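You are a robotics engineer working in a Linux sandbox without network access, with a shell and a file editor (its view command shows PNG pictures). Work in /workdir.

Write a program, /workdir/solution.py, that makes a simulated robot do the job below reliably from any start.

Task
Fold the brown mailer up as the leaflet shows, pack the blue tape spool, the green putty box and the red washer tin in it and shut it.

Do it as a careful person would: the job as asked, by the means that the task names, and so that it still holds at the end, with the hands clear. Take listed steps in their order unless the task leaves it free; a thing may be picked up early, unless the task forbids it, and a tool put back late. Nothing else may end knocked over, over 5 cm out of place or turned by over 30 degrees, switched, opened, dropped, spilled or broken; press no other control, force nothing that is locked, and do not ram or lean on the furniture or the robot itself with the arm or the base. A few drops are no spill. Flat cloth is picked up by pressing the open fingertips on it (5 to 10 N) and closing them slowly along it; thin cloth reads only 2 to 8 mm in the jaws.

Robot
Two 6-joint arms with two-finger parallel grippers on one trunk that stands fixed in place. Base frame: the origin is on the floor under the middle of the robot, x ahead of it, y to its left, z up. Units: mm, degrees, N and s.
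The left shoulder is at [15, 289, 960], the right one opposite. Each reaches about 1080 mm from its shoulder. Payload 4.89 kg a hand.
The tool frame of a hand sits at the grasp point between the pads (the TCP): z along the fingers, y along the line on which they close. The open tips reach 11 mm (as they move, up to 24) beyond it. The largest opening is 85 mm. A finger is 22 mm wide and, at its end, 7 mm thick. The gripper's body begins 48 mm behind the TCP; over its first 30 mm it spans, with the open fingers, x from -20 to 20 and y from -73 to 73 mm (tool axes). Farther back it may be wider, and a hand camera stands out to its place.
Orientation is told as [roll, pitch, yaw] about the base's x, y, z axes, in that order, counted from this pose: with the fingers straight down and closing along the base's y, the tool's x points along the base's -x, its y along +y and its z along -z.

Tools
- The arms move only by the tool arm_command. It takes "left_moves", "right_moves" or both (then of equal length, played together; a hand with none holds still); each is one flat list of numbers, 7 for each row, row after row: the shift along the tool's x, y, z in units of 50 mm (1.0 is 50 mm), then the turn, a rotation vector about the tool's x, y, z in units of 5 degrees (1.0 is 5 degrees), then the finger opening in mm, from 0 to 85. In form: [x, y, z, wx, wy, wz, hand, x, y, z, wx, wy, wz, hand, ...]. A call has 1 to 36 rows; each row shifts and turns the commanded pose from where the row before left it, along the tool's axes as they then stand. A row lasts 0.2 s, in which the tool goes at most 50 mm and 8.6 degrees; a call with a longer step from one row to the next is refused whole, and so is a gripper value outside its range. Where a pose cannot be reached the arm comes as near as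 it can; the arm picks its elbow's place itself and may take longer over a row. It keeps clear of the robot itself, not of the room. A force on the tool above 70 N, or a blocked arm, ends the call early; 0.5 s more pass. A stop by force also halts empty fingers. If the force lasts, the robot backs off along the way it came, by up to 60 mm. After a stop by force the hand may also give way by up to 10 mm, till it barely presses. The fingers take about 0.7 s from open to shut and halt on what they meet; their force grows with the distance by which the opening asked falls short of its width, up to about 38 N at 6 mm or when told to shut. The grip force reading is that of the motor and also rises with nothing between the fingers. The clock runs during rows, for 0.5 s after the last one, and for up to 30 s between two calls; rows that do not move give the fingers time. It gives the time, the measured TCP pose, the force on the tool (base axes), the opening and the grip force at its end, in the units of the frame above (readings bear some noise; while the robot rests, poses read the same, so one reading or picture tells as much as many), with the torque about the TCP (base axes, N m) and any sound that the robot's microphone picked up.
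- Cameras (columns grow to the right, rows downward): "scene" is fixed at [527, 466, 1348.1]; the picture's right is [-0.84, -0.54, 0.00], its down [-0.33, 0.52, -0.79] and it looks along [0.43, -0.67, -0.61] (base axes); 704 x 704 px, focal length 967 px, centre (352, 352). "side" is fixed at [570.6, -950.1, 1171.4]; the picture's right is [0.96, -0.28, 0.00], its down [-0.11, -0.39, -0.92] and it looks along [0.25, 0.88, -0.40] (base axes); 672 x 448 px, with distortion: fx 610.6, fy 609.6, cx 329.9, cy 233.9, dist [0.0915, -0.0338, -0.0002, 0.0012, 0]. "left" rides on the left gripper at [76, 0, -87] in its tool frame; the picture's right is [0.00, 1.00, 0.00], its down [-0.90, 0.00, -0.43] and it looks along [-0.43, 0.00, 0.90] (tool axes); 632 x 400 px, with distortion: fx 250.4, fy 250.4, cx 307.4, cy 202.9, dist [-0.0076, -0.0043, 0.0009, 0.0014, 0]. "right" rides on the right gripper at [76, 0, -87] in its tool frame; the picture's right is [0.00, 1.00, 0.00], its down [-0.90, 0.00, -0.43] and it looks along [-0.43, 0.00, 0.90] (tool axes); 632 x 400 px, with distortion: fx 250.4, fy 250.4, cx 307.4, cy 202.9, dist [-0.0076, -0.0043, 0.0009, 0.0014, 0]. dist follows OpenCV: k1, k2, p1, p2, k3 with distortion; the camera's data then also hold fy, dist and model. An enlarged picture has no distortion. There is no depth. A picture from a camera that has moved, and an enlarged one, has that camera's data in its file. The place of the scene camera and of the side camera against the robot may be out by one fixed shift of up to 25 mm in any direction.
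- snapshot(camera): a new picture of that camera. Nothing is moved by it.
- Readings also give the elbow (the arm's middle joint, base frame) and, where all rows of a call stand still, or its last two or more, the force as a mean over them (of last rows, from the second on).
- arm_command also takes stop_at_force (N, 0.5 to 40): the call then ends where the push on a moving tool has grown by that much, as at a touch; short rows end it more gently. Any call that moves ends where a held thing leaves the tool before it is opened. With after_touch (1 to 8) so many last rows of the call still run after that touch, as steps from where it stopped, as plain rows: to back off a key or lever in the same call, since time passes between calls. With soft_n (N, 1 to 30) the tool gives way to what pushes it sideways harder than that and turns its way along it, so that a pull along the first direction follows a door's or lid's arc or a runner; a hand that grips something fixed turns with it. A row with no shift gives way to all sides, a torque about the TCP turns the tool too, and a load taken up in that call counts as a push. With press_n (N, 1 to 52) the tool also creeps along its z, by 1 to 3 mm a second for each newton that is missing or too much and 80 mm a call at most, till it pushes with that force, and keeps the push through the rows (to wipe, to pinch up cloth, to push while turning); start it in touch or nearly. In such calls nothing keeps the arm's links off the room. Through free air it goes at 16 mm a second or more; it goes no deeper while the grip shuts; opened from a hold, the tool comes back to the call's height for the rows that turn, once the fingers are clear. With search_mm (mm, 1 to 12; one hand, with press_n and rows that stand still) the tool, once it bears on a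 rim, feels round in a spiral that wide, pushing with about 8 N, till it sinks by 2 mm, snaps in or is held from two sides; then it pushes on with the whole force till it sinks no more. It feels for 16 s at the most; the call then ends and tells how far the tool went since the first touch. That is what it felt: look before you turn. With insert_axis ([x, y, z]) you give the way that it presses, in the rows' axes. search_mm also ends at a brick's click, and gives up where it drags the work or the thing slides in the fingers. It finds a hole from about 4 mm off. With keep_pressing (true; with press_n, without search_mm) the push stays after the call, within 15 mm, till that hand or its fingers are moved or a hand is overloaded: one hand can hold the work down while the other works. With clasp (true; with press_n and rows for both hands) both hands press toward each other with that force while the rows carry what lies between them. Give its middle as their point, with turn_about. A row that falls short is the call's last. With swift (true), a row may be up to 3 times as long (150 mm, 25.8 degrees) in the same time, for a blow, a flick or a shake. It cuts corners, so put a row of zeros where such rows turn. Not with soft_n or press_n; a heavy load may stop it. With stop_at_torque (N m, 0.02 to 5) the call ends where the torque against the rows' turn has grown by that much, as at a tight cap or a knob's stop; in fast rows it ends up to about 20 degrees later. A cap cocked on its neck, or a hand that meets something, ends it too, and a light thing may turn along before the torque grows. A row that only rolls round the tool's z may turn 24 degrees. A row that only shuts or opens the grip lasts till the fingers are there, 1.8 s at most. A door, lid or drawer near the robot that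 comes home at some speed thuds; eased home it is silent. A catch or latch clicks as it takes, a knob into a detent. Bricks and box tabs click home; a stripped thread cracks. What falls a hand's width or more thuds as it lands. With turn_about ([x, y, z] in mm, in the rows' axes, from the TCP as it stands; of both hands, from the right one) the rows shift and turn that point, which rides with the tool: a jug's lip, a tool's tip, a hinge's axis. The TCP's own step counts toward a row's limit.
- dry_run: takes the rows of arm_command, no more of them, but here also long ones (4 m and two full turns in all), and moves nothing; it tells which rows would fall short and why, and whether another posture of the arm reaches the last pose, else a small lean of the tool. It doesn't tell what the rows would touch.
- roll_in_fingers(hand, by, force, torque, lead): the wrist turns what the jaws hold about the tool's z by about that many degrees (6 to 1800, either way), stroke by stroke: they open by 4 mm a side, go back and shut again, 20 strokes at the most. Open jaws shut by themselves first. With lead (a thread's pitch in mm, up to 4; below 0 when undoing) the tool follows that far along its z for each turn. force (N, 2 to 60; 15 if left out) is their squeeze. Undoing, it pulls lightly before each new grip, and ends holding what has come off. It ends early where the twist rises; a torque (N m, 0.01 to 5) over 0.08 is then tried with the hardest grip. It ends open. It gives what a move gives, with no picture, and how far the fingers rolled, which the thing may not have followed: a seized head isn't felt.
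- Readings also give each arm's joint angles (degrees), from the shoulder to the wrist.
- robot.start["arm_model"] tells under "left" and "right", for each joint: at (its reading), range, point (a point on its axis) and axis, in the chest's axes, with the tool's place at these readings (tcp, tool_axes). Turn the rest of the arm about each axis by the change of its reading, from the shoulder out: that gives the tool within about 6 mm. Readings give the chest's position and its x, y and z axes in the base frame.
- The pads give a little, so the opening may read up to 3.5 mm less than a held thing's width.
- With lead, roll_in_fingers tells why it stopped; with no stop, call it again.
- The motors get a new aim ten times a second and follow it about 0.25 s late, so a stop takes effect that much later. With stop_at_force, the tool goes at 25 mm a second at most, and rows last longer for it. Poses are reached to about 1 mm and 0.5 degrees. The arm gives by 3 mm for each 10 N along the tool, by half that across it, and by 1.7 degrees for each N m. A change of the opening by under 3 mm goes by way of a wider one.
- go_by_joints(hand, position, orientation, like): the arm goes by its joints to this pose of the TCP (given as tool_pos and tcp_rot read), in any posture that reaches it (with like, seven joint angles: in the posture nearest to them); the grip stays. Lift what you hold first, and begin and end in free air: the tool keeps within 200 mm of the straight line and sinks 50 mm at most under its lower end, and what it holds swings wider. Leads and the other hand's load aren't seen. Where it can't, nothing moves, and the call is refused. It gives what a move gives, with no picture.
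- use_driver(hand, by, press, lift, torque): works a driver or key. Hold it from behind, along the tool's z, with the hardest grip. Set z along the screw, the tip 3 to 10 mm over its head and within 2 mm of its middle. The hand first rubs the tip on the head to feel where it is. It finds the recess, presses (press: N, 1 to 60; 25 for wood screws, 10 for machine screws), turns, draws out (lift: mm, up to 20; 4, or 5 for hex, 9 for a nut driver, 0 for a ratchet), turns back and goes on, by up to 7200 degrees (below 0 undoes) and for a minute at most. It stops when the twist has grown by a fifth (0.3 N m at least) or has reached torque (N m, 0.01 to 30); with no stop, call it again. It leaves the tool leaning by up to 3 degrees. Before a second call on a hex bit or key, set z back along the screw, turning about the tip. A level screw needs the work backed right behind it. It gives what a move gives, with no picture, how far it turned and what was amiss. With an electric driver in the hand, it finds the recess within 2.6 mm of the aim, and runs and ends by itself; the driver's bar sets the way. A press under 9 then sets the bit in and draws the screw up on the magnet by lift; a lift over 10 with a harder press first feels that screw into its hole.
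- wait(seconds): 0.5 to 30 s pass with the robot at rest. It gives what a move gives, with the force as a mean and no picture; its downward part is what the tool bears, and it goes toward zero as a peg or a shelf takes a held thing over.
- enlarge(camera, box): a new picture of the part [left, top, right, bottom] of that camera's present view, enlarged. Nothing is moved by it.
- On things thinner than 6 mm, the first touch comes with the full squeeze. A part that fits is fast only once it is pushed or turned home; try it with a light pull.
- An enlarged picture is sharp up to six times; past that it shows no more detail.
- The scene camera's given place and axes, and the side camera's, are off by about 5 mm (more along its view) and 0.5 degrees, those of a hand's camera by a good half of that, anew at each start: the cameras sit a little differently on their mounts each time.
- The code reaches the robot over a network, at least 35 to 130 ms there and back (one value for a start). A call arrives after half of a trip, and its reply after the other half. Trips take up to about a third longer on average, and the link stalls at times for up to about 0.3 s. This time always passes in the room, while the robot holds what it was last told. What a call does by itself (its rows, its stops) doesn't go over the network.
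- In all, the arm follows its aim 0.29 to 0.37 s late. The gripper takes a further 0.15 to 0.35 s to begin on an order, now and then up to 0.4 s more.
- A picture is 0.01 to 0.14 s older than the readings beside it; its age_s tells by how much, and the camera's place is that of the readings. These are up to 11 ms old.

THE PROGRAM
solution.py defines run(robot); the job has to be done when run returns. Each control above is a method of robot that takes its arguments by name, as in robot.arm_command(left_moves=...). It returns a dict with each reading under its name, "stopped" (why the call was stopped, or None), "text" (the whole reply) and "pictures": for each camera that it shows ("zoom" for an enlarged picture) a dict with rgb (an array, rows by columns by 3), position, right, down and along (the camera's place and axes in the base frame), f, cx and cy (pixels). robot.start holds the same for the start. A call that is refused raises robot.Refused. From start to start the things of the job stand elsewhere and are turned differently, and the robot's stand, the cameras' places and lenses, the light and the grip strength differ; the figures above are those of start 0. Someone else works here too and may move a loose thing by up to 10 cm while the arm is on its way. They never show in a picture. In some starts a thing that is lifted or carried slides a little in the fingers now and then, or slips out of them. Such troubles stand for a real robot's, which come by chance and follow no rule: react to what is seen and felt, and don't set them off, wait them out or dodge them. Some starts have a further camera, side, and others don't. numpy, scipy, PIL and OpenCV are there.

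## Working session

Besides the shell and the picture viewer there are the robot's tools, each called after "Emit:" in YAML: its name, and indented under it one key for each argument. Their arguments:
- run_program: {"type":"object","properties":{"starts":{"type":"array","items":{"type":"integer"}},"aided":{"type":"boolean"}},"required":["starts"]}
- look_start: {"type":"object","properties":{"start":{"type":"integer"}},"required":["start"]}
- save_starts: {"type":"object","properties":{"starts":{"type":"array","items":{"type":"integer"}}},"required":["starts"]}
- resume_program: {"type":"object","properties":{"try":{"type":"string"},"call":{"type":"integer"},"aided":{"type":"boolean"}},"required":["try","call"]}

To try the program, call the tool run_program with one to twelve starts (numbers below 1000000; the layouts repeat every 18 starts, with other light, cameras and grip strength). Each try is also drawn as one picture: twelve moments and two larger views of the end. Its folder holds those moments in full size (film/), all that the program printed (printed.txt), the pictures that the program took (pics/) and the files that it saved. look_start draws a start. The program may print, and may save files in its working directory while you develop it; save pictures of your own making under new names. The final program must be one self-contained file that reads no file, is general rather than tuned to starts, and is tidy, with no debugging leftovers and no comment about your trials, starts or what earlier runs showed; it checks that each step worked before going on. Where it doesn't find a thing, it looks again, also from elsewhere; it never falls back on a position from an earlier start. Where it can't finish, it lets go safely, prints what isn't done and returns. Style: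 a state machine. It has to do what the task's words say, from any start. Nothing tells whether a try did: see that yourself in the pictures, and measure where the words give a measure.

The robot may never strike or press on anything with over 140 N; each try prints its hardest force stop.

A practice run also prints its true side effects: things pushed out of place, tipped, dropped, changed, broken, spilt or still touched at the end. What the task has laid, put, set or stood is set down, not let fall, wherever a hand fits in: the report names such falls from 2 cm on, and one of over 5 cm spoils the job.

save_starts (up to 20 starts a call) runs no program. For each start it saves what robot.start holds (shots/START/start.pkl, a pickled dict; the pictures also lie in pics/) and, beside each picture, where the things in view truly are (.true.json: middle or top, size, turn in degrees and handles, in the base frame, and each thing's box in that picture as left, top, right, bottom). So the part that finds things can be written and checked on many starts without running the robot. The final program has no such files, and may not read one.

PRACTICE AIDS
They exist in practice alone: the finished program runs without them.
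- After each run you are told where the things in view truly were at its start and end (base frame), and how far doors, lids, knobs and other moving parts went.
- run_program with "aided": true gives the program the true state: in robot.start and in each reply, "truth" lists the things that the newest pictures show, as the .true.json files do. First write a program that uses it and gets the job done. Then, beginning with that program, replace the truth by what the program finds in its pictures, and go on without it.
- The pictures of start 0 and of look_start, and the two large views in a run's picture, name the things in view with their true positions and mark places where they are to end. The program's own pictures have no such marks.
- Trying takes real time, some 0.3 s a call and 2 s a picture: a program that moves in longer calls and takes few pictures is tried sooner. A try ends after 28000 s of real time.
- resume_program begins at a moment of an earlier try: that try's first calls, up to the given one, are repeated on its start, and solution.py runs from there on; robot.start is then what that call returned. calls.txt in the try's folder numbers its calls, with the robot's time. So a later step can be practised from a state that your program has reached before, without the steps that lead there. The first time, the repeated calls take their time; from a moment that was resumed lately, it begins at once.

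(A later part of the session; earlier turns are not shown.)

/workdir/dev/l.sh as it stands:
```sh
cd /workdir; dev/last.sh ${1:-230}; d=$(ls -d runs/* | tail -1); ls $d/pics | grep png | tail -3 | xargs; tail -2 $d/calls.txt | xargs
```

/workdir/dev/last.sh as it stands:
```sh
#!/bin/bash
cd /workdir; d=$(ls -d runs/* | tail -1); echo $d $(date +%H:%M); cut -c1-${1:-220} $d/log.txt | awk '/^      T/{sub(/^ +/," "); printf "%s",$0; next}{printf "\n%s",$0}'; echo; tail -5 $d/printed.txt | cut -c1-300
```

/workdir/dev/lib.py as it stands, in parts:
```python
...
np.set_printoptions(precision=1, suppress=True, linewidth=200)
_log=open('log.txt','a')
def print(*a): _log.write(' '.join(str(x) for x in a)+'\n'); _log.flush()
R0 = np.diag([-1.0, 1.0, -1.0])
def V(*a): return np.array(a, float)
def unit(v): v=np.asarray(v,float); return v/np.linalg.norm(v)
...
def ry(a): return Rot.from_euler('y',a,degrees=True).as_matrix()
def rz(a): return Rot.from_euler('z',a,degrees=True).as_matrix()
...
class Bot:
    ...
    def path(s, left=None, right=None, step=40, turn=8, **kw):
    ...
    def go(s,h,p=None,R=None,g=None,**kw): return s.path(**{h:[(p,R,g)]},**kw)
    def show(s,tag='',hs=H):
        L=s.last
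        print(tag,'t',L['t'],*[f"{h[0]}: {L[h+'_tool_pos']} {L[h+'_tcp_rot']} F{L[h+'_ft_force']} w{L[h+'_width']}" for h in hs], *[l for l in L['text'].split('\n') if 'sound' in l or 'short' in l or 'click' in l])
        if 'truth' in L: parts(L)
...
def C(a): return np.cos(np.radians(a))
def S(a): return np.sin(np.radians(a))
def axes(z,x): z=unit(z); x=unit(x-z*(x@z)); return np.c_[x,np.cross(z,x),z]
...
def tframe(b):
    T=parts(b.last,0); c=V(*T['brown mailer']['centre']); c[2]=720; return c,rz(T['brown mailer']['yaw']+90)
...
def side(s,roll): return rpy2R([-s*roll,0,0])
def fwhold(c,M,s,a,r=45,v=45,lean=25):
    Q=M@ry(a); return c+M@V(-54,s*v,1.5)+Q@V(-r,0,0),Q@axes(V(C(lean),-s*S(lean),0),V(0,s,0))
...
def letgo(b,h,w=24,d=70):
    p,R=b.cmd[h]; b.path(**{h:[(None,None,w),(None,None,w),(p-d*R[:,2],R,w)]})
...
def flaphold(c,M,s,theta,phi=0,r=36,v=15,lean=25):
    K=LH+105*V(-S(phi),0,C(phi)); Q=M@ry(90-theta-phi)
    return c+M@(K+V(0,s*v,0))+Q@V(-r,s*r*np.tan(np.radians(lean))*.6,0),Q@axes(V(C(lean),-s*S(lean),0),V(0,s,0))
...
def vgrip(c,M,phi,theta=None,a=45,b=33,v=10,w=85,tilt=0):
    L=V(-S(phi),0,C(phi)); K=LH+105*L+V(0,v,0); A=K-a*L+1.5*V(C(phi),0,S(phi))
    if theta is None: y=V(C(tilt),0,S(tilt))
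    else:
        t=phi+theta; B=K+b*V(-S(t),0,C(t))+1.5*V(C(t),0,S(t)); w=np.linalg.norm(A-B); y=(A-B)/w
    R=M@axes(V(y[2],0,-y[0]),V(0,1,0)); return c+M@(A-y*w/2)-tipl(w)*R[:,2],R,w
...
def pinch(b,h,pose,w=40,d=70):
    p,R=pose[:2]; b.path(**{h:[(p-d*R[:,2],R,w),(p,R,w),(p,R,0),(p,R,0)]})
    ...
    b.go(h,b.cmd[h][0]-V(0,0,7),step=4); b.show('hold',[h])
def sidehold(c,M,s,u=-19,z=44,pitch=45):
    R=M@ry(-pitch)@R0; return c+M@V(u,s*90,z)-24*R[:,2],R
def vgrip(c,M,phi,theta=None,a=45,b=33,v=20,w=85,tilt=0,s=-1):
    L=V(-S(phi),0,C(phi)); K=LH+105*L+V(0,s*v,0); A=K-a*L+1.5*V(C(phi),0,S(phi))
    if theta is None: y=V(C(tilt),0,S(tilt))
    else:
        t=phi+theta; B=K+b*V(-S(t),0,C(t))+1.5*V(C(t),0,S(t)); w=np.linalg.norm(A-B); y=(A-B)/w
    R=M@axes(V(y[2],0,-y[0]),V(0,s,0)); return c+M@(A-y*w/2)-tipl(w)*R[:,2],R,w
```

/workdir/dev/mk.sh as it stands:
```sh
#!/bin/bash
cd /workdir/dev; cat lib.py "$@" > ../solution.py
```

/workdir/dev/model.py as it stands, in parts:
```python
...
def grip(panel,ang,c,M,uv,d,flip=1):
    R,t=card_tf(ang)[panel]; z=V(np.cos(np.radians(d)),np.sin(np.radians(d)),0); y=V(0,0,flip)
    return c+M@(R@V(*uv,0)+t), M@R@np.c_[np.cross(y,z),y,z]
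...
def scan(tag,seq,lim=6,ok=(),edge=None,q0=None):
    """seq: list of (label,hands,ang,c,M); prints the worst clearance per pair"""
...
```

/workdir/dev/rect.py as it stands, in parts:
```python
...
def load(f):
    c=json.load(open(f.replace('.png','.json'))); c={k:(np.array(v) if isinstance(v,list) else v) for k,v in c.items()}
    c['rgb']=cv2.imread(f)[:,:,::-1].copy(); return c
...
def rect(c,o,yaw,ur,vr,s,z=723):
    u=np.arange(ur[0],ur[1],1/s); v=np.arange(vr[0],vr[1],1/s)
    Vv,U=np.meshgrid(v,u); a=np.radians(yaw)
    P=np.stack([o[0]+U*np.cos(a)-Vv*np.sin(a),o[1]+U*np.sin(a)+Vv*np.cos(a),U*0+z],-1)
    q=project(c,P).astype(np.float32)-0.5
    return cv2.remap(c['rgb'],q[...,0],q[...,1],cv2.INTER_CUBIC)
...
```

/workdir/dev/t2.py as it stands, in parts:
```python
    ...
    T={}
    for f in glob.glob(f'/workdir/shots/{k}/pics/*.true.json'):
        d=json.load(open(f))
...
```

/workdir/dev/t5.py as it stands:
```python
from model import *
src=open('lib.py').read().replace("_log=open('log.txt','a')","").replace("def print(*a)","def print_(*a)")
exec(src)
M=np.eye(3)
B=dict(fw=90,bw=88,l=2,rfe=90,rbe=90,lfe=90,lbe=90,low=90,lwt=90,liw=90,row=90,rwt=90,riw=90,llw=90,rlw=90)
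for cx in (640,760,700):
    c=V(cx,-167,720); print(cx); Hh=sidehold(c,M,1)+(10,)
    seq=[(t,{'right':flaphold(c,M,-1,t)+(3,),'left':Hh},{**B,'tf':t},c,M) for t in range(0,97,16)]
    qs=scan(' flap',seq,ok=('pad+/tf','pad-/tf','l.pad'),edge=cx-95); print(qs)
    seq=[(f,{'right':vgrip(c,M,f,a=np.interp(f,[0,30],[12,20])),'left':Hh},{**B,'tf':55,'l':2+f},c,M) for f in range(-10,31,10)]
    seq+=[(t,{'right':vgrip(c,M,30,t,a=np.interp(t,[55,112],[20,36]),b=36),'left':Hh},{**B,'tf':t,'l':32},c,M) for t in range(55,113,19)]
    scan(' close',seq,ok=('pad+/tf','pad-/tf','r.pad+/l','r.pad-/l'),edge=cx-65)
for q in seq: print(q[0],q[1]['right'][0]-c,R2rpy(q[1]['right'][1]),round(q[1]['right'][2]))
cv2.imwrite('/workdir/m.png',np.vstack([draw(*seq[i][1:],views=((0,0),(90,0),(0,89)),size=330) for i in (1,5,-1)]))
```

View /workdir/m.png

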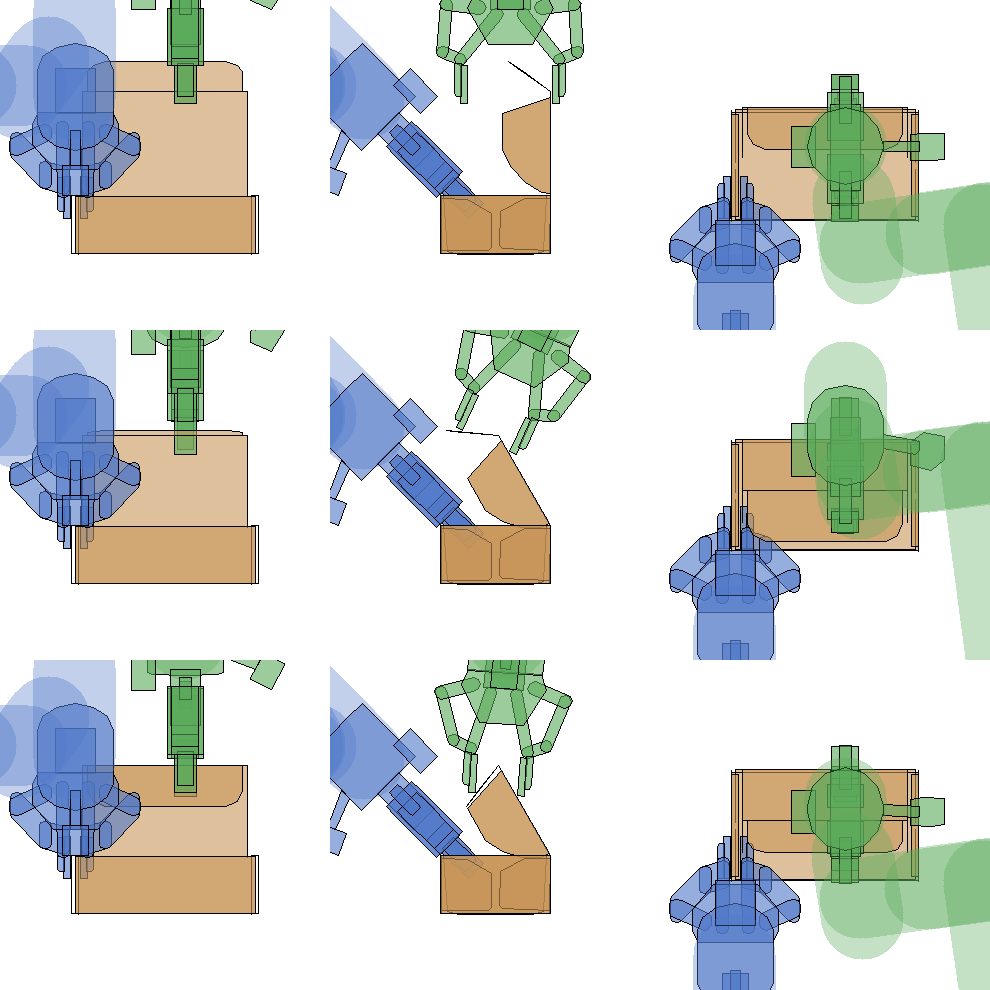

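```bash
cd /workdir/dev; sed -i 's/def sidehold(c,M,s,u=-19,z=44,pitch=45)/def sidehold(c,M,s,u=-17,z=44,pitch=40)/' lib.py; sed -i 's/flaphold(c,M,-1,t)/flaphold(c,M,-1,t,lean=0,v=40)/' t5.py; python3 t5.py | head -12 | cut -c1-220
cat > e22.py <<'E'
def main(robot):
    b=Bot(robot); c,M=tframe(b); b.grip['left']=0; h='right'
    letgo(b,'left',40); p,R=sidehold(c,M,1)
    b.path(left=[(c+V(-30,120,260),M@R0,30),(p+V(-20,0,90),R,30)]); c,M=tframe(b)
    pinch(b,'left',sidehold(c,M,1),30,50); b.show('held')
    c=c+V(20,0,0); b.go('left',*sidehold(c,M,1),step=10); c,M=tframe(b)
    F=lambda t:flaphold(c,M,-1,t,lean=0,v=40)
    b.path(right=[(F(0)[0]+V(0,-60,90),None,40)]); pinch(b,h,F(0)); b.show('flap')
    b.path(right=[F(t)+(0,) for t in np.linspace(0,92,13)]); b.last=robot.wait(seconds=5); b.show(92)
    b.path(right=[F(t)+(0,) for t in np.linspace(92,52,6)]); letgo(b,h,30,50); b.show('rel')
    G=lambda f:vgrip(c,M,f,a=np.interp(f,[0,30],[14,22]))
    p,R,w=G(-12); b.path(right=[(b.cmd[h][0]+V(0,0,40),None,85),(p+V(0,0,70),R,w),(p,R,w)]); b.show('behind',[h])
    b.path(right=[G(f) for f in np.linspace(-12,30,9)]); b.show(30)
    W=lambda f,t:vgrip(c,M,f,t,a=np.interp(t,[50,112],[22,38]),b=35)
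    for lo,hi in ((35,55),(55,85),(85,114)):
        b.path(right=[W(30,t) for t in np.linspace(lo,hi,7)]); b.show(hi)
    letgo(b,'left',24,90); b.show('free')
    for f in (40,50,58,63,68):
        b.path(right=[W(f-5,114),W(f,114)],step=5); b.show(f,[h])
    robot.snapshot(camera='side')
    b.path(right=[vgrip(c,M,69,a=38,tilt=22,w=70)],step=5); b.show('open',[h])
    for f in (78,86,92):
        b.path(right=[vgrip(c,M,f,a=38,tilt=0,w=70)],step=5); b.show(f,[h])
    b.last=robot.wait(seconds=8); b.go(h,b.cmd[h][0]+V(0,0,60)); b.show('rel'); b.last=robot.wait(seconds=10); b.show('later',[])
    robot.snapshot(camera='side')
E
./mk.sh e22.py
```

```text
640
 flap margin {'r': 0, 'l': 55} q5 {'r': 90, 'l': 114} l.spr-/fw:0@0 hand/hand cpl-:12@96 l.arm/hand:35@64
{'right': array([ 11.9,  64. , 112.4, 272.5, 101.9, -91.3]), 'left': array([ 39.5,  48.6,  98. , 179.5, 114.1,  32.3])}
 close margin {'r': 60, 'l': 55} q5 {'r': 86, 'l': 114} l.pad-/liw:0@-10 l.pad-/lwt:0@-10 l.pad+/low:0@-10 l.spr-/fw:0@-10 l.pad+/lfe:4@-10 l.box/tf:4@30 l.arm/hand:31@30 hand/hand cpl-:34@10
760
 flap margin {'r': 15, 'l': 56} q5 {'r': 89, 'l': 110} l.spr-/fw:0@0 hand/hand cpl-:12@96 l.arm/hand:35@64
{'right': array([  9.2,  67. ,  94.2, 257.2,  99.1, -91. ]), 'left': array([ 33.3,  56. ,  81.2, 172.2, 110.7,  26.7])}
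 close margin {'r': 43, 'l': 56} q5 {'r': 87, 'l': 110} l.pad-/liw:0@-10 l.pad-/lwt:0@-10 l.pad+/low:0@-10 l.spr-/fw:0@-10 l.pad+/lfe:4@-10 l.box/tf:4@30 l.arm/hand:31@30 hand/hand cpl-:34@10
700
 flap margin {'r': 8, 'l': 57} q5 {'r': 89, 'l': 112} l.spr-/fw:0@0 hand/hand cpl-:12@96 l.arm/hand:35@64
{'right': array([ 10.4,  65. , 103.8, 264.9, 100.3, -91.1]), 'left': array([ 36.2,  52. ,  90.1, 176.3, 112.3,  29.3])}
 close margin {'r': 61, 'l': 57} q5 {'r': 86, 'l': 112} l.pad-/liw:0@-10 l.pad-/lwt:0@-10 l.pad+/low:0@-10 l.spr-/fw:0@-10 l.pad+/lfe:4@-10 l.box/tf:4@30 l.arm/hand:31@30 hand/hand cpl-:34@10
```

Emit:
resume_program:
  try: "runs/030_start0"
  call: 107
  aided: true

```text
start 0: the program ran to its end; ended at 371 s after 31 calls; force stops 0; side effects: none; picture: runs/032_start0/film.png
truly, at the start (base frame, mm): brown mailer middle [720.0, -198.0, 721.0], turned -85.0 degrees; blue tape spool middle [920.0, 23.0, 728.0], turned -78.0 degrees; brown mailer inside top [724.0, -198.0, 723.0], turned -85.0 degrees; green putty box middle [873.0, -464.0, 729.0], turned 18.0 degrees; red washer tin middle [1035.0, 33.0, 728.0], turned 89.0 degrees; brown mailer right front ear middle [648.0, -319.0, 721.0], turned to -0.0 degrees (shut 90.0, open 0.0); brown mailer right inner wall middle [736.0, -384.0, 721.0], turned to 0.0 degrees (shut 90.0, open 0.0); brown mailer right wall top middle [733.0, -353.0, 721.0], turned to 0.0 degrees (shut 90.0, open 0.0); brown mailer right outer wall middle [731.0, -320.0, 721.0], turned to -0.0 degrees (shut 90.0, open 0.0); brown mailer left inner wall middle [704.0, -13.0, 721.0], turned to 0.0 degrees (shut 90.0, open 0.0); brown mailer front wall middle [638.0, -206.0, 721.0], turned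 to -0.0 degrees (shut 90.0, open 0.0); brown mailer left front ear middle [629.0, -92.0, 721.0], turned to -0.0 degrees (shut 90.0, open 0.0); brown mailer left wall top middle [707.0, -44.0, 721.0], turned to 0.0 degrees (shut 90.0, open 0.0); brown mailer left outer wall middle [709.0, -76.0, 721.0], turned to -0.0 degrees (shut 90.0, open 0.0); brown mailer right back ear middle [811.0, -305.0, 721.0], turned to 0.0 degrees (shut 90.0, open 0.0); yellow screen middle [787.0, 305.0, 741.0], turned -90.0 degrees
truly, at the end (base frame, mm): brown mailer middle [714.0, -171.0, 721.0], turned -92.0 degrees; blue tape spool middle [920.0, 23.0, 728.0], turned -78.0 degrees; brown mailer inside top [718.0, -171.0, 723.0], turned -92.0 degrees; green putty box middle [873.0, -464.0, 729.0], turned 18.0 degrees; red washer tin middle [1035.0, 33.0, 728.0], turned 89.0 degrees; brown mailer tuck flap middle [660.0, -168.0, 854.0], turned to -1.1 degrees (shut 90.0, open 0.0); brown mailer lid middle [723.0, -171.0, 809.0], turned to 54.1 degrees (shut 90.0, open 0.0); brown mailer right lid wing middle [707.0, -252.0, 792.0], turned to 91.0 degrees (shut 90.0, open 0.0); brown mailer front wall middle [658.0, -168.0, 750.0], turned to 86.9 degrees (shut 90.0, open 0.0); brown mailer right wall top middle [710.0, -261.0, 779.0], turned to 93.0 degrees (shut 90.0, open 0.0); brown mailer left lid wing middle [714.0, -88.0, 792.0], turned to 89.1 degrees (shut 90.0, open 0.0); brown mailer right front ear middle [678.0, -259.0, 750.0], turned to 89.4 degrees (shut 90.0, open 0.0); brown mailer left front ear middle [686.0, -79.0, 750.0], turned to 89.4 degrees (shut 90.0, open 0.0); brown mailer left wall top middle [717.0, -81.0, 780.0], turned to 84.1 degrees (shut 90.0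, open 0.0); brown mailer right inner wall middle [710.0, -257.0, 751.0], turned to 86.2 degrees (shut 90.0, open 0.0); brown mailer right outer wall middle [710.0, -264.0, 751.0], turned to 89.5 degrees (shut 90.0, open 0.0)
truly, parts that move: brown mailer right front ear turns from 90 (shut) to 0 (open) degrees: -0 at the start, -0 to 89.5 on the way, 89.4 at the end; brown mailer right inner wall turns from 90 (shut) to 0 (open) degrees: 0 at the start, 0 to 86.2 on the way, 86.2 at the end; brown mailer right wall top turns from 90 (shut) to 0 (open) degrees: 0 at the start, 0 to 93.5 on the way, 93 at the end; brown mailer right outer wall turns from 90 (shut) to 0 (open) degrees: -0 at the start, -0 to 89.5 on the way, 89.5 at the end; brown mailer left inner wall turns from 90 (shut) to 0 (open) degrees: 0 at the start, 0 to 96.4 on the way, 95.2 at the end; brown mailer front wall turns from 90 (shut) to 0 (open) degrees: -0 at the start, -0 to 87.5 on the way, 86.9 at the end; brown mailer left front ear turns from 90 (shut) to 0 (open) degrees: -0 at the start, -0 to 89.5 on the way, 89.4 at the end; brown mailer left wall top turns from 90 (shut) to 0 (open) degrees: 0 at the start, 0 to 84.2 on the way, 84.1 at the end
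```

```bash
cd /workdir; dev/l.sh 170 | sed -E 's/ (lbe|lfe|liw|low|lwt|rbe|rfe|riw|row|rwt)=[-0-9]+//g'
```

```text
runs/032_start0 21:16

held t 300.1 l: [646.1, -79.8, 783.5] [0.1, -39.9, 0.0] F[0.8, 0.4, 0.3] w9.4 r: [718.3, -360.3, 919.9] [44.9, 0.1, -0.2] F[0.2, 0.3, -0.1] w0.2 T [678.0, -170.0, 722.0] -90.0 0 bw=86 fw=87 llw=89 l=1 rlw=91
flap t 308.4 l: [665.1, -79.8, 783.4] [0.1, -39.9, -0.1] F[-0.4, 0.9, 0.7] w9.4 r: [751.5, -208.6, 918.7] [0.1, -0.3, 90.0] F[0.2, -0.1, 0.1] w2.8 T [696.0, -170.0, 722.0] -90.0 0 bw=86 fw=87 llw=89 l=5 rlw=91 tf=-2
92 t 317.2 l: [665.8, -80.0, 784.0] [0.0, -39.5, 0.0] F[1.5, -2.7, 2.9] w9.4 r: [714.4, -209.0, 883.5] [-92.0, -0.2, 90.3] F[-0.5, 2.0, 3.8] w3.1 T [697.0, -170.0, 722.0] -90.0 0 fw=87 llw=89 l=6 rlw=91 tf=90
rel t 321.4 l: [665.5, -79.9, 783.9] [0.2, -40.2, -0.2] F[-0.1, -0.4, -0.5] w9.4 r: [682.0, -210.8, 935.4] [-52.4, -0.2, 90.0] F[0.7, 0.3, -1.0] w30.2 T [696.0, -170.0, 722.0] -90.0 0 bw=86 fw=87 llw=89 l=1 rlw=91 tf=51
behind t 324.1 r: [728.3, -191.0, 875.6] [-0.2, -0.1, 90.0] F[-0.2, -0.3, 0.0] w85.2 T [696.0, -170.0, 722.0] -90.0 0 fw=87 llw=89 l=1 rlw=91 tf=51
30 t 326.6 l: [665.2, -80.0, 783.2] [0.3, -40.5, -0.4] F[-1.6, 0.4, 1.6] w9.4 r: [668.2, -189.6, 861.7] [-0.6, -0.1, 89.9] F[1.7, -1.4, 1.5] w85.2 T [696.0, -170.0, 721.0] -90.0 0 fw=87 llw=89 l=26 rlw=91 tf=51
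55 t 330.1 l: [665.1, -79.8, 783.3] [0.4, -40.3, -0.5] F[-0.3, 1.5, -0.3] w9.4 r: [698.1, -189.5, 886.7] [24.9, -0.3, 90.0] F[1.9, -3.9, 14.6] w67.8 T [695.0, -170.0, 722.0] -91.0 0 bw=91 fw=87 llw=89 l=18 rlw=91 tf=43
85 t 332.2 l: [665.1, -79.7, 783.3] [0.4, -40.3, -0.5] F[0.3, 2.3, 0.0] w9.4 r: [698.2, -189.4, 881.9] [11.7, -0.3, 90.0] F[-0.2, -4.1, 24.5] w63.3 T [695.0, -170.0, 722.0] -91.0 0 fw=87 llw=89 l=15 rlw=91 tf=63
114 t 334.5 l: [664.8, -79.6, 783.6] [0.3, -40.3, -0.4] F[0.2, -0.9, 0.3] w9.4 r: [703.4, -189.8, 875.1] [3.6, -0.4, 89.8] F[2.3, 0.9, 24.7] w59.7 T [695.0, -170.0, 722.0] -90.0 0 fw=87 llw=89 l=11 rlw=91 tf=82
free t 336.7 l: [607.3, -79.8, 851.9] [0.3, -40.4, -0.4] F[0.0, -0.4, 0.4] w24.5 r: [704.4, -189.8, 875.2] [3.3, -0.4, 89.9] F[3.0, -2.0, 25.7] w59.5 T [695.0, -170.0, 721.0] -90.0 0 bw=91 fw=87 llw=89 l=10 rlw=91 tf=84
40 t 338.3 r: [690.2, -189.9, 866.2] [-6.8, -0.4, 89.9] F[-0.6, -1.9, 27.8] w59.3 T [695.0, -170.0, 722.0] -90.0 0 bw=91 fw=87 llw=89 l=19 rlw=91 tf=86
50 t 339.8 r: [677.0, -189.5, 853.8] [-16.9, -0.4, 89.9] F[-4.1, -3.0, 27.8] w59.3 T [695.0, -170.0, 722.0] -90.0 0 bw=91 fw=87 llw=89 l=29 rlw=91 tf=87
58 t 341.3 r: [669.0, -189.5, 841.1] [-25.0, -0.4, 89.9] F[-3.7, -0.4, 22.8] w60.2 T [695.0, -170.0, 724.0] -90.0 3 fw=87 llw=89 l=42 rlw=91 tf=86
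63 t 342.6 r: [664.7, -189.4, 831.3] [-29.8, -0.4, 89.9] F[-2.0, -1.2, 19.1] w61.1 T [696.0, -170.0, 727.0] -90.0 6 fw=87 llw=89 l=53 rlw=91 tf=83
68 t 343.8 r: [660.6, -189.2, 824.0] [-34.1, -0.4, 89.9] F[-4.3, -0.9, 18.4] w61.1 T [696.0, -169.0, 727.0] -91.0 6 fw=87 llw=89 l=56 rlw=91 tf=83
open t 345.9 r: [652.8, -189.4, 809.9] [-23.3, -0.1, 90.1] F[0.8, 0.6, 7.1] w73.9 T [704.0, -169.0, 721.0] -90.0 0 fw=87 llw=89 l=63 rlw=91 tf=50
(left the tool) stopped in row 3 (right hand): the held thing left the tool; the commanded pose is now the measured one
78 t 348.9 r: [651.9, -189.9, 810.6] [-0.2, 0.1, 90.0] F[-1.0, -0.2, 1.4] w70.0 T [721.0, -170.0, 721.0] -91.0 0 fw=87 llw=89 l=80 rlw=91 tf=-1
86 t 350.0 r: [650.5, -190.5, 800.4] [-0.1, 0.1, 90.0] F[-0.8, 0.9, 2.2] w70.0 T [721.0, -171.0, 721.0] -91.0 0 fw=87 llw=89 l=86 rlw=91 tf=-1
92 t 351.1 r: [650.9, -190.6, 796.8] [-0.7, 0.1, 89.9] F[0.8, -1.3, 8.1] w70.9 T [721.0, -171.0, 721.0] -91.0 0 fw=87 llw=89 l=88 rlw=91 tf=-1
rel t 360.8 l: [607.2, -80.0, 852.1] [0.3, -40.3, -0.4] F[-0.7, -0.1, 0.1] w24.5 r: [649.7, -189.4, 853.2] [-0.1, 0.1, 89.9] F[0.6, 0.7, 0.3] w70.0 T [714.0, -171.0, 721.0] -92.0 0 fw=87 llw=89 l=54 rlw=91 tf=-1
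later t 371.4 T [714.0, -171.0, 721.0] -92.0 0 fw=87 llw=89 l=54 rlw=91 tf=-1
170_side.png 181_side.png
137 371.4 s wait 138 371.4 s snapshot
```

```bash
cd /workdir/dev; grep -n "32[4-9]\." ../runs/032_start0/calls.txt | xargs; cat >> lib.py <<'E'
def vfix(c,M,phi,theta,w,b=35):
    a=brentq(lambda a:vgrip(c,M,phi,theta,a,b)[2]-w,5,90); return vgrip(c,M,phi,theta,a,b)[:2]+(w,)
from scipy.optimize import brentq
E
cat > e23.py <<'E'
def main(robot):
    b=Bot(robot); c,M=tframe(b); b.grip['left']=0; b.grip['right']=85; h='right'
    b.path(right=[vgrip(c,M,32,a=22,tilt=-t) for t in np.linspace(0,36,7)]); b.show('tilt',[h])
    b.path(right=[vgrip(c,M,32,a=22,tilt=-36,w=w) for w in (75,65,56,56)],step=4); b.show('w56',[h])
    for lo,hi in ((50,70),(70,90)):
        b.path(right=[vfix(c,M,32,t,56) for t in np.linspace(lo,hi,5)]); b.show(hi,[h])
    W=lambda f:vfix(c,M,f,114,43)
    b.path(right=[W(32)]*3,step=3); b.show(114,[h])
    letgo(b,'left',24,90); b.show('free',[h])
    for f in (40,50,58,63,68):
        b.path(right=[W(f-5),W(f)],step=5); b.show(f,[h])
    robot.snapshot(camera='side')
    b.path(right=[vgrip(c,M,69,a=38,tilt=28,w=56)],step=3); b.show('open',[h])
    b.path(right=[vgrip(c,M,70,a=38,tilt=0,w=56)],step=3); b.show('upright',[h])
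    for f in (78,86,92):
        b.path(right=[vgrip(c,M,f,a=38,tilt=0,w=56)],step=5); b.show(f,[h])
    b.last=robot.wait(seconds=8); b.go(h,b.cmd[h][0]+V(0,0,60)); b.show('rel',[h]); b.last=robot.wait(seconds=10); b.show('later',[])
    robot.snapshot(camera='side')
E
./mk.sh e23.py
```

```text
118:118 324.1 s arm_command 119:119 326.6 s arm_command
```

Emit:
resume_program:
  try: "runs/032_start0"
  call: 119
  aided: true

```text
start 0: the program ran to its end; ended at 372 s after 21 calls; force stops 0; side effects: none; picture: runs/033_start0/film.png
truly, at the start (base frame, mm): brown mailer middle [720.0, -198.0, 721.0], turned -85.0 degrees; blue tape spool middle [920.0, 23.0, 728.0], turned -78.0 degrees; brown mailer inside top [724.0, -198.0, 723.0], turned -85.0 degrees; green putty box middle [873.0, -464.0, 729.0], turned 18.0 degrees; red washer tin middle [1035.0, 33.0, 728.0], turned 89.0 degrees; brown mailer right front ear middle [648.0, -319.0, 721.0], turned to -0.0 degrees (shut 90.0, open 0.0); brown mailer right inner wall middle [736.0, -384.0, 721.0], turned to 0.0 degrees (shut 90.0, open 0.0); brown mailer right wall top middle [733.0, -353.0, 721.0], turned to 0.0 degrees (shut 90.0, open 0.0); brown mailer right outer wall middle [731.0, -320.0, 721.0], turned to -0.0 degrees (shut 90.0, open 0.0); brown mailer left inner wall middle [704.0, -13.0, 721.0], turned to 0.0 degrees (shut 90.0, open 0.0); brown mailer front wall middle [638.0, -206.0, 721.0], turned to -0.0 degrees (shut 90.0, open 0.0); brown mailer left front ear middle [629.0, -92.0, 721.0], turned to -0.0 degrees (shut 90.0, open 0.0); brown mailer left wall top middle [707.0, -44.0, 721.0], turned to 0.0 degrees (shut 90.0, open 0.0); brown mailer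 left outer wall middle [709.0, -76.0, 721.0], turned to -0.0 degrees (shut 90.0, open 0.0); brown mailer right back ear middle [811.0, -305.0, 721.0], turned to 0.0 degrees (shut 90.0, open 0.0); yellow screen middle [787.0, 305.0, 741.0], turned -90.0 degrees
truly, at the end (base frame, mm): brown mailer middle [691.0, -171.0, 721.0], turned -90.0 degrees; blue tape spool middle [920.0, 23.0, 728.0], turned -78.0 degrees; brown mailer inside top [695.0, -171.0, 723.0], turned -90.0 degrees; green putty box middle [873.0, -464.0, 729.0], turned 18.0 degrees; red washer tin middle [1035.0, 33.0, 728.0], turned 89.0 degrees; brown mailer lid middle [691.0, -171.0, 777.0], turned to 91.2 degrees (shut 90.0, open 0.0); brown mailer left wall top middle [691.0, -81.0, 780.0], turned to 84.0 degrees (shut 90.0, open 0.0); brown mailer right wall top middle [691.0, -261.0, 779.0], turned to 93.0 degrees (shut 90.0, open 0.0); brown mailer tuck flap middle [639.0, -171.0, 749.0], turned to 88.2 degrees (shut 90.0, open 0.0); brown mailer front wall middle [634.0, -171.0, 750.0], turned to 84.4 degrees (shut 90.0, open 0.0); brown mailer left front ear middle [658.0, -81.0, 751.0], turned to 89.5 degrees (shut 90.0, open 0.0); brown mailer right lid wing middle [691.0, -253.0, 756.0], turned to 91.0 degrees (shut 90.0, open 0.0); brown mailer left lid wing middle [692.0, -89.0, 756.0], turned to 89.1 degrees (shut 90.0, open 0.0); brown mailer right front ear middle [658.0, -261.0, 751.0], turned to 89.4 degrees (shut 90.0, open 0.0); brown mailer left inner wall middle [691.0, -85.0, 752.0], turned to 95.2 degrees (shut 90.0, open 0.0); brown mailer right inner wall middle [691.0, -258.0, 751.0], turned to 86.3 degrees (shut 90.0, open 0.0)
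truly, parts that move: brown mailer right front ear turns from 90 (shut) to 0 (open) degrees: -0 at the start, -0 to 89.4 on the way, 89.4 at the end; brown mailer right inner wall turns from 90 (shut) to 0 (open) degrees: 0 at the start, 0 to 86.3 on the way, 86.3 at the end; brown mailer right wall top turns from 90 (shut) to 0 (open) degrees: 0 at the start, 0 to 93.5 on the way, 93 at the end; brown mailer right outer wall turns from 90 (shut) to 0 (open) degrees: -0 at the start, -0 to 89.5 on the way, 89.5 at the end; brown mailer left inner wall turns from 90 (shut) to 0 (open) degrees: 0 at the start, 0 to 96.5 on the way, 95.2 at the end; brown mailer front wall turns from 90 (shut) to 0 (open) degrees: -0 at the start, -0 to 87.3 on the way, 84.4 at the end; brown mailer left front ear turns from 90 (shut) to 0 (open) degrees: -0 at the start, -0 to 89.5 on the way, 89.5 at the end; brown mailer left wall top turns from 90 (shut) to 0 (open) degrees: 0 at the start, 0 to 84.2 on the way, 84 at the end
```

```bash
cd /workdir; dev/l.sh 170 | sed -E 's/ (lbe|lfe|liw|low|lwt|rbe|rfe|riw|row|rwt)=[-0-9]+//g'
```

```text
runs/033_start0 21:21

tilt t 328.5 r: [681.2, -190.2, 883.4] [35.8, 0.1, 89.9] F[0.8, 1.1, 2.3] w85.2 T [695.0, -170.0, 722.0] -91.0 0 fw=87 llw=89 l=28 rlw=91 tf=51
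w56 t 330.5 r: [699.1, -190.3, 881.3] [36.2, 0.2, 89.8] F[1.2, -1.0, 1.2] w56.1 T [695.0, -170.0, 722.0] -91.0 0 fw=87 llw=89 l=28 rlw=91 tf=50
70 t 332.2 r: [695.5, -190.1, 870.5] [21.1, 0.2, 89.8] F[-1.4, 0.2, 3.0] w56.1 T [696.0, -170.0, 722.0] -90.0 0 fw=87 llw=89 l=29 rlw=91 tf=73
90 t 333.9 r: [699.0, -190.4, 860.3] [18.0, 0.2, 89.8] F[-1.9, 0.5, 4.1] w56.5 T [696.0, -170.0, 722.0] -90.0 0 fw=87 llw=89 l=30 rlw=91 tf=92
114 t 335.4 r: [698.8, -190.1, 859.6] [6.2, 0.1, 89.8] F[-2.7, -1.0, 3.0] w43.7 T [697.0, -170.0, 722.0] -90.0 0 fw=87 llw=89 l=30 rlw=91 tf=114
free t 337.3 r: [699.2, -189.9, 859.5] [6.0, 0.0, 89.8] F[-0.1, 0.1, 3.4] w44.2 T [698.0, -170.0, 721.0] -90.0 0 bw=91 fw=87 llw=89 l=29 rlw=91 tf=113
40 t 338.8 r: [688.7, -189.6, 851.1] [-2.2, -0.1, 89.9] F[0.5, 0.4, 3.6] w44.8 T [698.0, -169.0, 721.0] -90.0 0 bw=91 fw=87 llw=89 l=37 rlw=91 tf=113
50 t 341.1 r: [677.2, -190.3, 839.1] [-12.2, 0.1, 89.9] F[-1.1, 0.6, 4.6] w43.5 T [699.0, -170.0, 721.0] -90.0 0 fw=87 llw=89 l=48 rlw=91 tf=114
58 t 342.5 r: [668.7, -189.5, 828.0] [-20.2, 0.1, 89.9] F[-0.1, -0.3, 2.7] w43.5 T [699.0, -169.0, 721.0] -90.0 0 bw=91 fw=87 llw=89 l=56 rlw=91 tf=112
63 t 343.8 r: [665.1, -189.2, 821.2] [-25.2, 0.2, 89.9] F[0.0, -0.8, 2.6] w43.5 T [700.0, -169.0, 721.0] -90.0 0 bw=91 fw=87 llw=89 l=61 rlw=91 tf=112
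68 t 345.1 r: [662.0, -189.4, 813.0] [-30.3, 0.0, 89.9] F[0.0, 1.0, 2.2] w43.5 T [700.0, -169.0, 721.0] -90.0 0 bw=91 fw=87 llw=89 l=66 rlw=91 tf=110
open t 346.5 r: [656.5, -190.2, 809.7] [-27.9, 0.1, 89.9] F[1.2, -0.2, 2.0] w56.4 T [699.0, -170.0, 726.0] -90.0 5 bw=91 fw=84 llw=89 l=67 rlw=91 tf=102
upright t 348.4 r: [660.4, -190.4, 823.0] [0.3, -0.1, 89.9] F[0.1, -0.2, 2.0] w56.0 T [690.0, -171.0, 721.0] -90.0 0 fw=84 llw=89 l=66 rlw=91 tf=99
78 t 349.5 r: [658.7, -190.5, 816.0] [0.1, -0.1, 90.0] F[-0.1, 0.3, 3.7] w56.0 T [690.0, -171.0, 721.0] -90.0 0 bw=91 fw=84 llw=89 l=73 rlw=91 tf=99
86 t 350.6 r: [656.6, -190.5, 805.1] [0.2, -0.1, 90.0] F[-0.9, 1.2, 3.4] w56.0 T [691.0, -171.0, 721.0] -90.0 0 bw=91 fw=84 l=84 rlw=91 tf=94
92 t 351.6 r: [656.3, -190.7, 798.3] [0.2, -0.1, 90.0] F[-1.5, -0.2, 3.0] w56.0 T [691.0, -171.0, 721.0] -90.0 0 bw=91 fw=84 l=91 rlw=91 tf=88
rel t 361.3 r: [657.3, -190.3, 856.6] [0.3, -0.1, 89.9] F[0.3, -0.3, -0.3] w56.0 T [691.0, -171.0, 721.0] -90.0 0 fw=84 llw=89 l=91 rlw=91 tf=88
later t 371.9 T [691.0, -171.0, 721.0] -90.0 0 fw=84 llw=89 l=91 rlw=91 tf=88
175_side.png 185_side.png
139 371.9 s wait 140 372.0 s snapshot
```

```bash
cd /workdir; python3 -c "
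from PIL import Image
a=Image.open('runs/033_start0/pics/175_side.png').crop((200,130,500,380)).resize((600,500),3);b=Image.open('runs/033_start0/pics/185_side.png').crop((200,130,500,380)).resize((600,500),3)
m=Image.new('RGB',(1200,500));m.paste(a,(0,0));m.paste(b,(600,0));m.save('m.png')"
```

```text
(no output)
```

View /workdir/m.png

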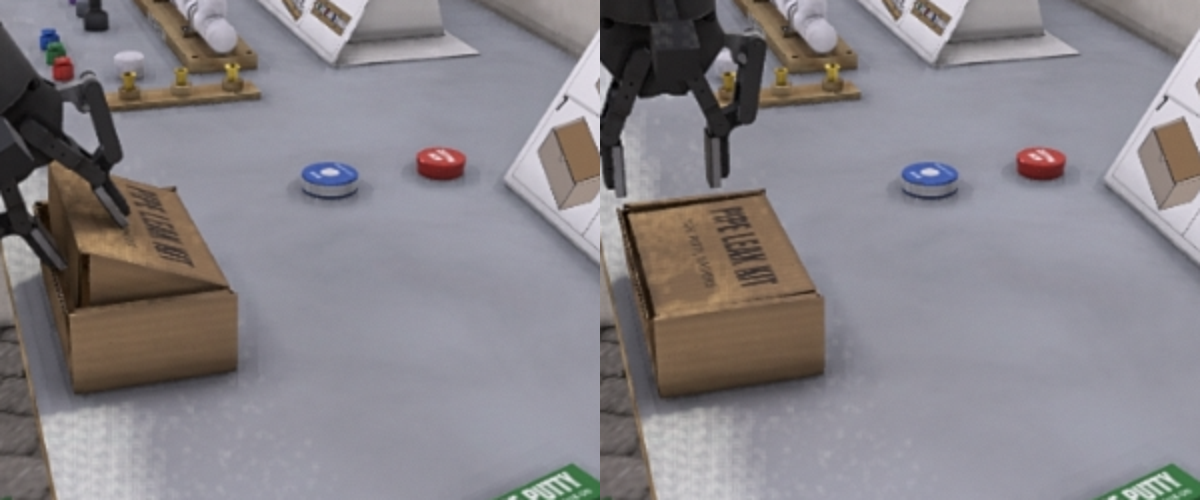

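```bash
cd /workdir/dev; cat > t7.py <<'E'
from rect import *
import glob
ims=[]
for k in range(18):
    T={}
    for f in glob.glob(f'/workdir/shots/{k}/pics/*.true.json'):
        for t in json.load(open(f))['things']: T[t['name']]=t
    print(k,T['brown mailer']['foot_top_z'],T['brown mailer']['size'],[ (T[n]['size']) for n in ('blue tape spool','red washer tin','green putty box') if n in T][0],end='; ')
    c=load(f'/workdir/shots/{k}/pics/000_right.png')
    im=rect(c,(0,0),0,(480,1080),(-650,350),0.33,720)[::-1,::-1].copy()
    for x in range(500,800,50): cv2.line(im,(0,int((1080-x)*.33)),(12 if x%100 else 22,int((1080-x)*.33)),(255,255,0))
    cv2.putText(im,str(k),(3,15),0,0.5,(255,255,0)); ims.append(im)
ims+=[ims[0]*0]*2
cv2.imwrite('/workdir/m.png',np.vstack([np.hstack(ims[i:i+4]) for i in range(0,20,4)])[:,:,::-1])
E
python3 t7.py
```

```text
0 [720.0, 723.0] [186.0, 108.0, 3.0] [52.0, 52.0, 16.0]; 1 [720.0, 723.0] [186.0, 108.0, 3.0] [52.0, 52.0, 16.0]; 2 [720.0, 723.0] [186.0, 108.0, 3.0] [52.0, 52.0, 16.0]; 3 [720.0, 723.0] [186.0, 108.0, 3.0] [52.0, 52.0, 16.0]; 4 [720.0, 723.0] [186.0, 108.0, 3.0] [52.0, 52.0, 16.0]; 5 [720.0, 723.0] [186.0, 108.0, 3.0] [52.0, 52.0, 16.0]; 6 [720.0, 723.0] [186.0, 108.0, 3.0] [52.0, 52.0, 16.0]; 7 [720.0, 723.0] [186.0, 108.0, 3.0] [52.0, 52.0, 16.0]; 8 [720.0, 723.0] [186.0, 108.0, 3.0] [52.0, 52.0, 16.0]; 9 [720.0, 723.0] [186.0, 108.0, 3.0] [52.0, 52.0, 16.0]; 10 [720.0, 723.0] [186.0, 108.0, 3.0] [52.0, 52.0, 16.0]; 11 [720.0, 723.0] [186.0, 108.0, 3.0] [52.0, 52.0, 16.0]; 12 [720.0, 723.0] [186.0, 108.0, 3.0] [52.0, 52.0, 16.0]; 13 [720.0, 723.0] [186.0, 108.0, 3.0] [52.0, 52.0, 16.0]; 14 [720.0, 723.0] [186.0, 108.0, 3.0] [52.0, 52.0, 16.0]; 15 [720.0, 723.0] [186.0, 108.0, 3.0] [52.0, 52.0, 16.0]; 16 [720.0, 723.0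] [186.0, 108.0, 3.0] [52.0, 52.0, 16.0]; 17 [720.0, 723.0] [186.0, 108.0, 3.0] [52.0, 52.0, 16.0]; 
```

View /workdir/m.png

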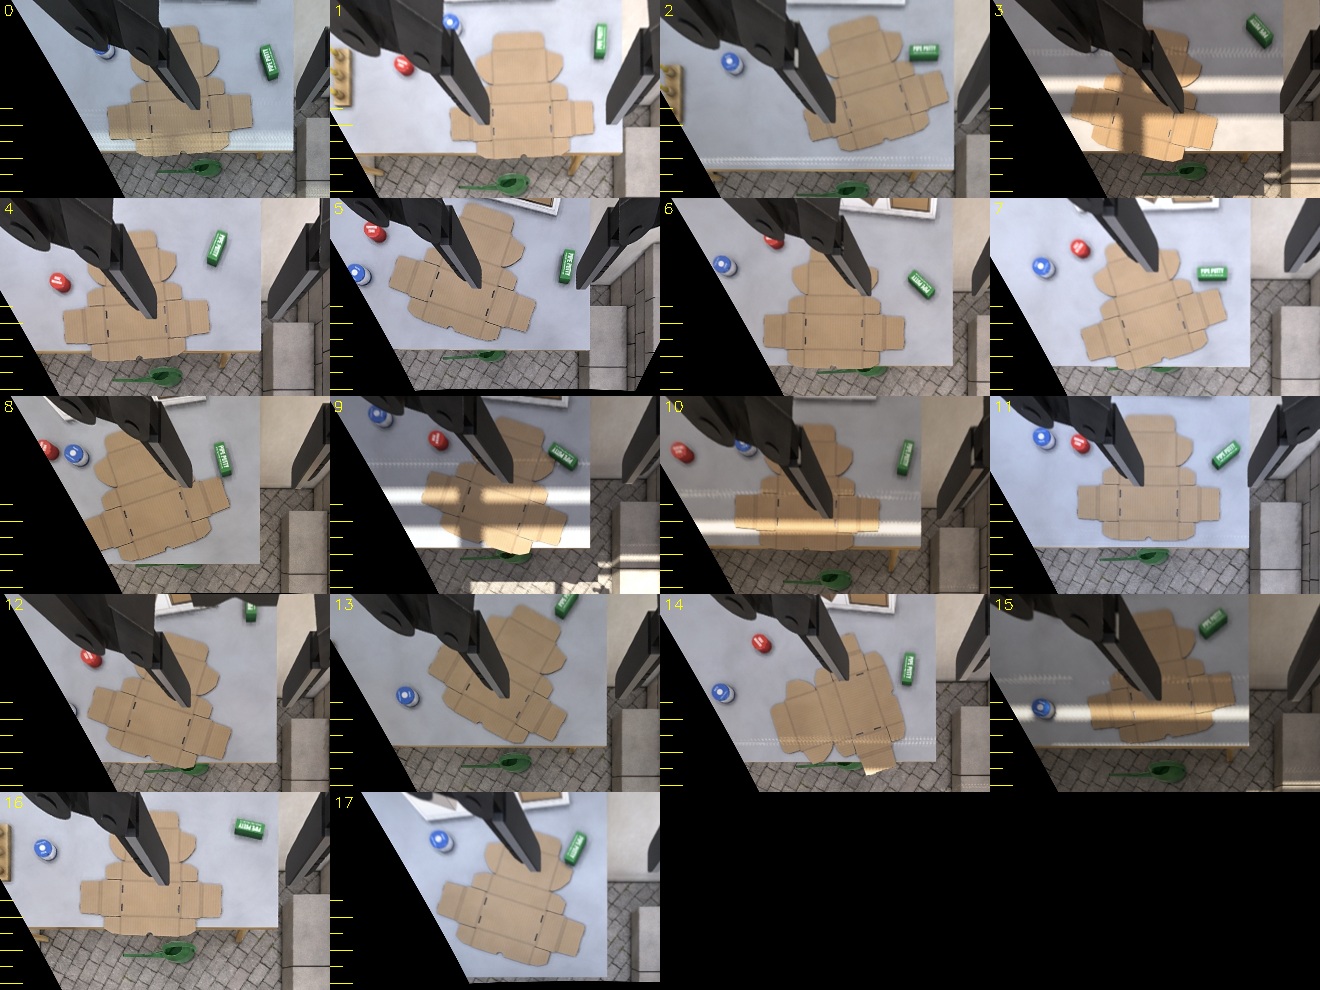

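```bash
cd /workdir/dev; cat >> lib.py <<'E'
def tilted(c,M,g,ue=-30):
    Q=M@ry(-g); pv=V(ue,0,0); return c+M@pv-Q@pv,Q
def liftpose(c,M,a,out=0,do=0,r=181):
    R=M@rz(-8)@side(-1,55); off=np.interp(a,[0,30,60,90,120],[21,22,19,13,9])+do
    tp=V(54+r*C(a)+off*S(a),-58-out,1.5+r*S(a)-off*C(a))
    return c+M@tp-24*R[:,2],R,0
def overpose(c,M,a,out=0):
    f=lambda *y:np.interp(a,[50,90,130,155,180],y)
    d=unit(V(-f(.55,.5,.45,.45,.45),.7,-f(.3,.5,.6,.6,.6))); R=M@axes(d,V(-1,0,0)*S(min(a,110))+V(0,0,1)*C(min(a,110)))
    r=f(85,80,50,44,44); off=f(14,13,12,9,6.5)
    tp=V(54+r*C(a)+off*S(a),-f(75,70,45,30,30)-out,1.5+r*S(a)-off*C(a))
    return c+M@tp-24*R[:,2],R,0
E
cat > t8.py <<'E'
from model import *
src=open('lib.py').read().replace("_log=open('log.txt','a')","").replace("def print(*a)","def print_(*a)")
exec(src)
M=np.eye(3)
for edge in (515,650):
  for cy in (-220,-100):
    c=V(edge+30,cy,720); print(edge,cy)
    D=lambda c,M:fwhold(c,M,1,0,12.5,35,0)+(3,)
    seq=[(g,{'left':D(*tilted(c,M,g)),'right':liftpose(c,M,8,o,-5)},{},*tilted(c,M,g)) for g,o in ((0,60),(8,60),(15,60),(15,0))]
    scan(' tilt',seq,ok=('l.pad','l.spr','l.palm'),edge=edge)
    seq=[(a,{'left':D(c,M),'right':liftpose(c,M,a)},{'bw':a},c,M) for a in range(15,121,15)]
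    scan(' lift',seq,ok=('l.pad','l.spr','l.palm'),edge=edge)
    seq=[(a,{'left':fwhold(c,M,1,0,50)+(3,),'right':overpose(c,M,a)},{'bw':min(a,150),'l':-10*(a>140)},c,M) for a in range(55,170,16)]
    scan(' over',seq,ok=('l.pad','l.spr','l.palm'),edge=edge)
    seq=[(a,{'left':fwhold(c,M,1,a,50)+(3,)},{'bw':88,'fw':a},c,M) for a in range(0,106,15)]
    scan(' fw',seq,ok=('l.pad','l.spr','l.palm'),edge=edge)
E
python3 t8.py | cut -c1-250
```

```text
515 -220
 tilt margin {'l': 8, 'r': 58} q5 {'l': 147, 'r': 36} r.cpl+/tf:0@15 r.fol-/table:6@0
 lift margin {'l': 18, 'r': 33} q5 {'l': 151, 'r': 36} r.fol+/tf:-5@30 r.pad+/tf:-5@45 r.pad-/tf:-3@120 r.spr-/l:5@15
 over margin {'l': 14, 'r': 51} q5 {'l': 121, 'r': 55} r.fol-/bw:-4@167 r.pad-/bw:-1@151 r.pad+/l:-1@167 r.pad-/l:1@119 r.pad-/rlw:2@71 r.pad+/bw:2@135 r.cpl-/rbe:5@167
 fw margin {'l': 14} q5 {'l': 61} 
515 -100
 tilt margin {'l': 0, 'r': 56} q5 {'l': 141, 'r': 35} l REACH:-18@15 r.cpl+/tf:0@15 r.fol-/table:6@0
 lift margin {'l': 14, 'r': 29} q5 {'l': 144, 'r': 35} r.fol+/tf:-5@30 r.pad+/tf:-5@45 r.pad-/tf:-3@120 r.spr-/l:5@15
 over margin {'l': 0, 'r': 52} q5 {'l': 112, 'r': 47} l REACH:-15@55 r.fol-/bw:-4@167 r.pad-/bw:-1@151 r.pad+/l:-1@167 r.pad-/l:1@119 r.pad-/rlw:2@71 r.pad+/bw:2@135 r.cpl-/rbe:5@167
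 fw margin {'l': 0} q5 {'l': 61} l REACH:-15@0
650 -220
 tilt margin {'l': 0, 'r': 43} q5 {'l': 138, 'r': 35} l REACH:-54@15 r.cpl+/tf:0@15 r.fol-/table:6@0
 lift margin {'l': 17, 'r': 45} q5 {'l': 141, 'r': 35} r.fol+/tf:-5@30 r.pad+/tf:-5@45 r.pad-/tf:-3@120 r.spr-/l:5@15
 over margin {'l': 23, 'r': 0} q5 {'l': 110, 'r': 40} r REACH:-492@167 r.arm/table:-134@103 r.arm/riw:-25@103 r.arm/rwt:-9@167 r.fol-/bw:-4@167 r.arm/row:-3@167 r.pad-/bw:-1@151 r.pad+/l:-1@167
 fw margin {'l': 23} q5 {'l': 61} 
650 -100
 tilt margin {'l': 9, 'r': 42} q5 {'l': 131, 'r': 35} r.cpl+/tf:0@15 r.fol-/table:6@0
 lift margin {'l': 23, 'r': 44} q5 {'l': 133, 'r': 35} r.fol+/tf:-5@30 r.pad+/tf:-5@45 r.pad-/tf:-3@120 r.spr-/l:5@15
 over margin {'l': 8, 'r': 0} q5 {'l': 100, 'r': 46} r REACH:-229@55 r.arm/table:-134@55 r.fol-/bw:-4@167 r.pad-/bw:-1@151 r.pad+/l:-1@167 r.pad-/l:1@119 r.pad-/rlw:2@71 r.pad+/bw:2@135
 fw margin {'l': 8} q5 {'l': 61} 
```

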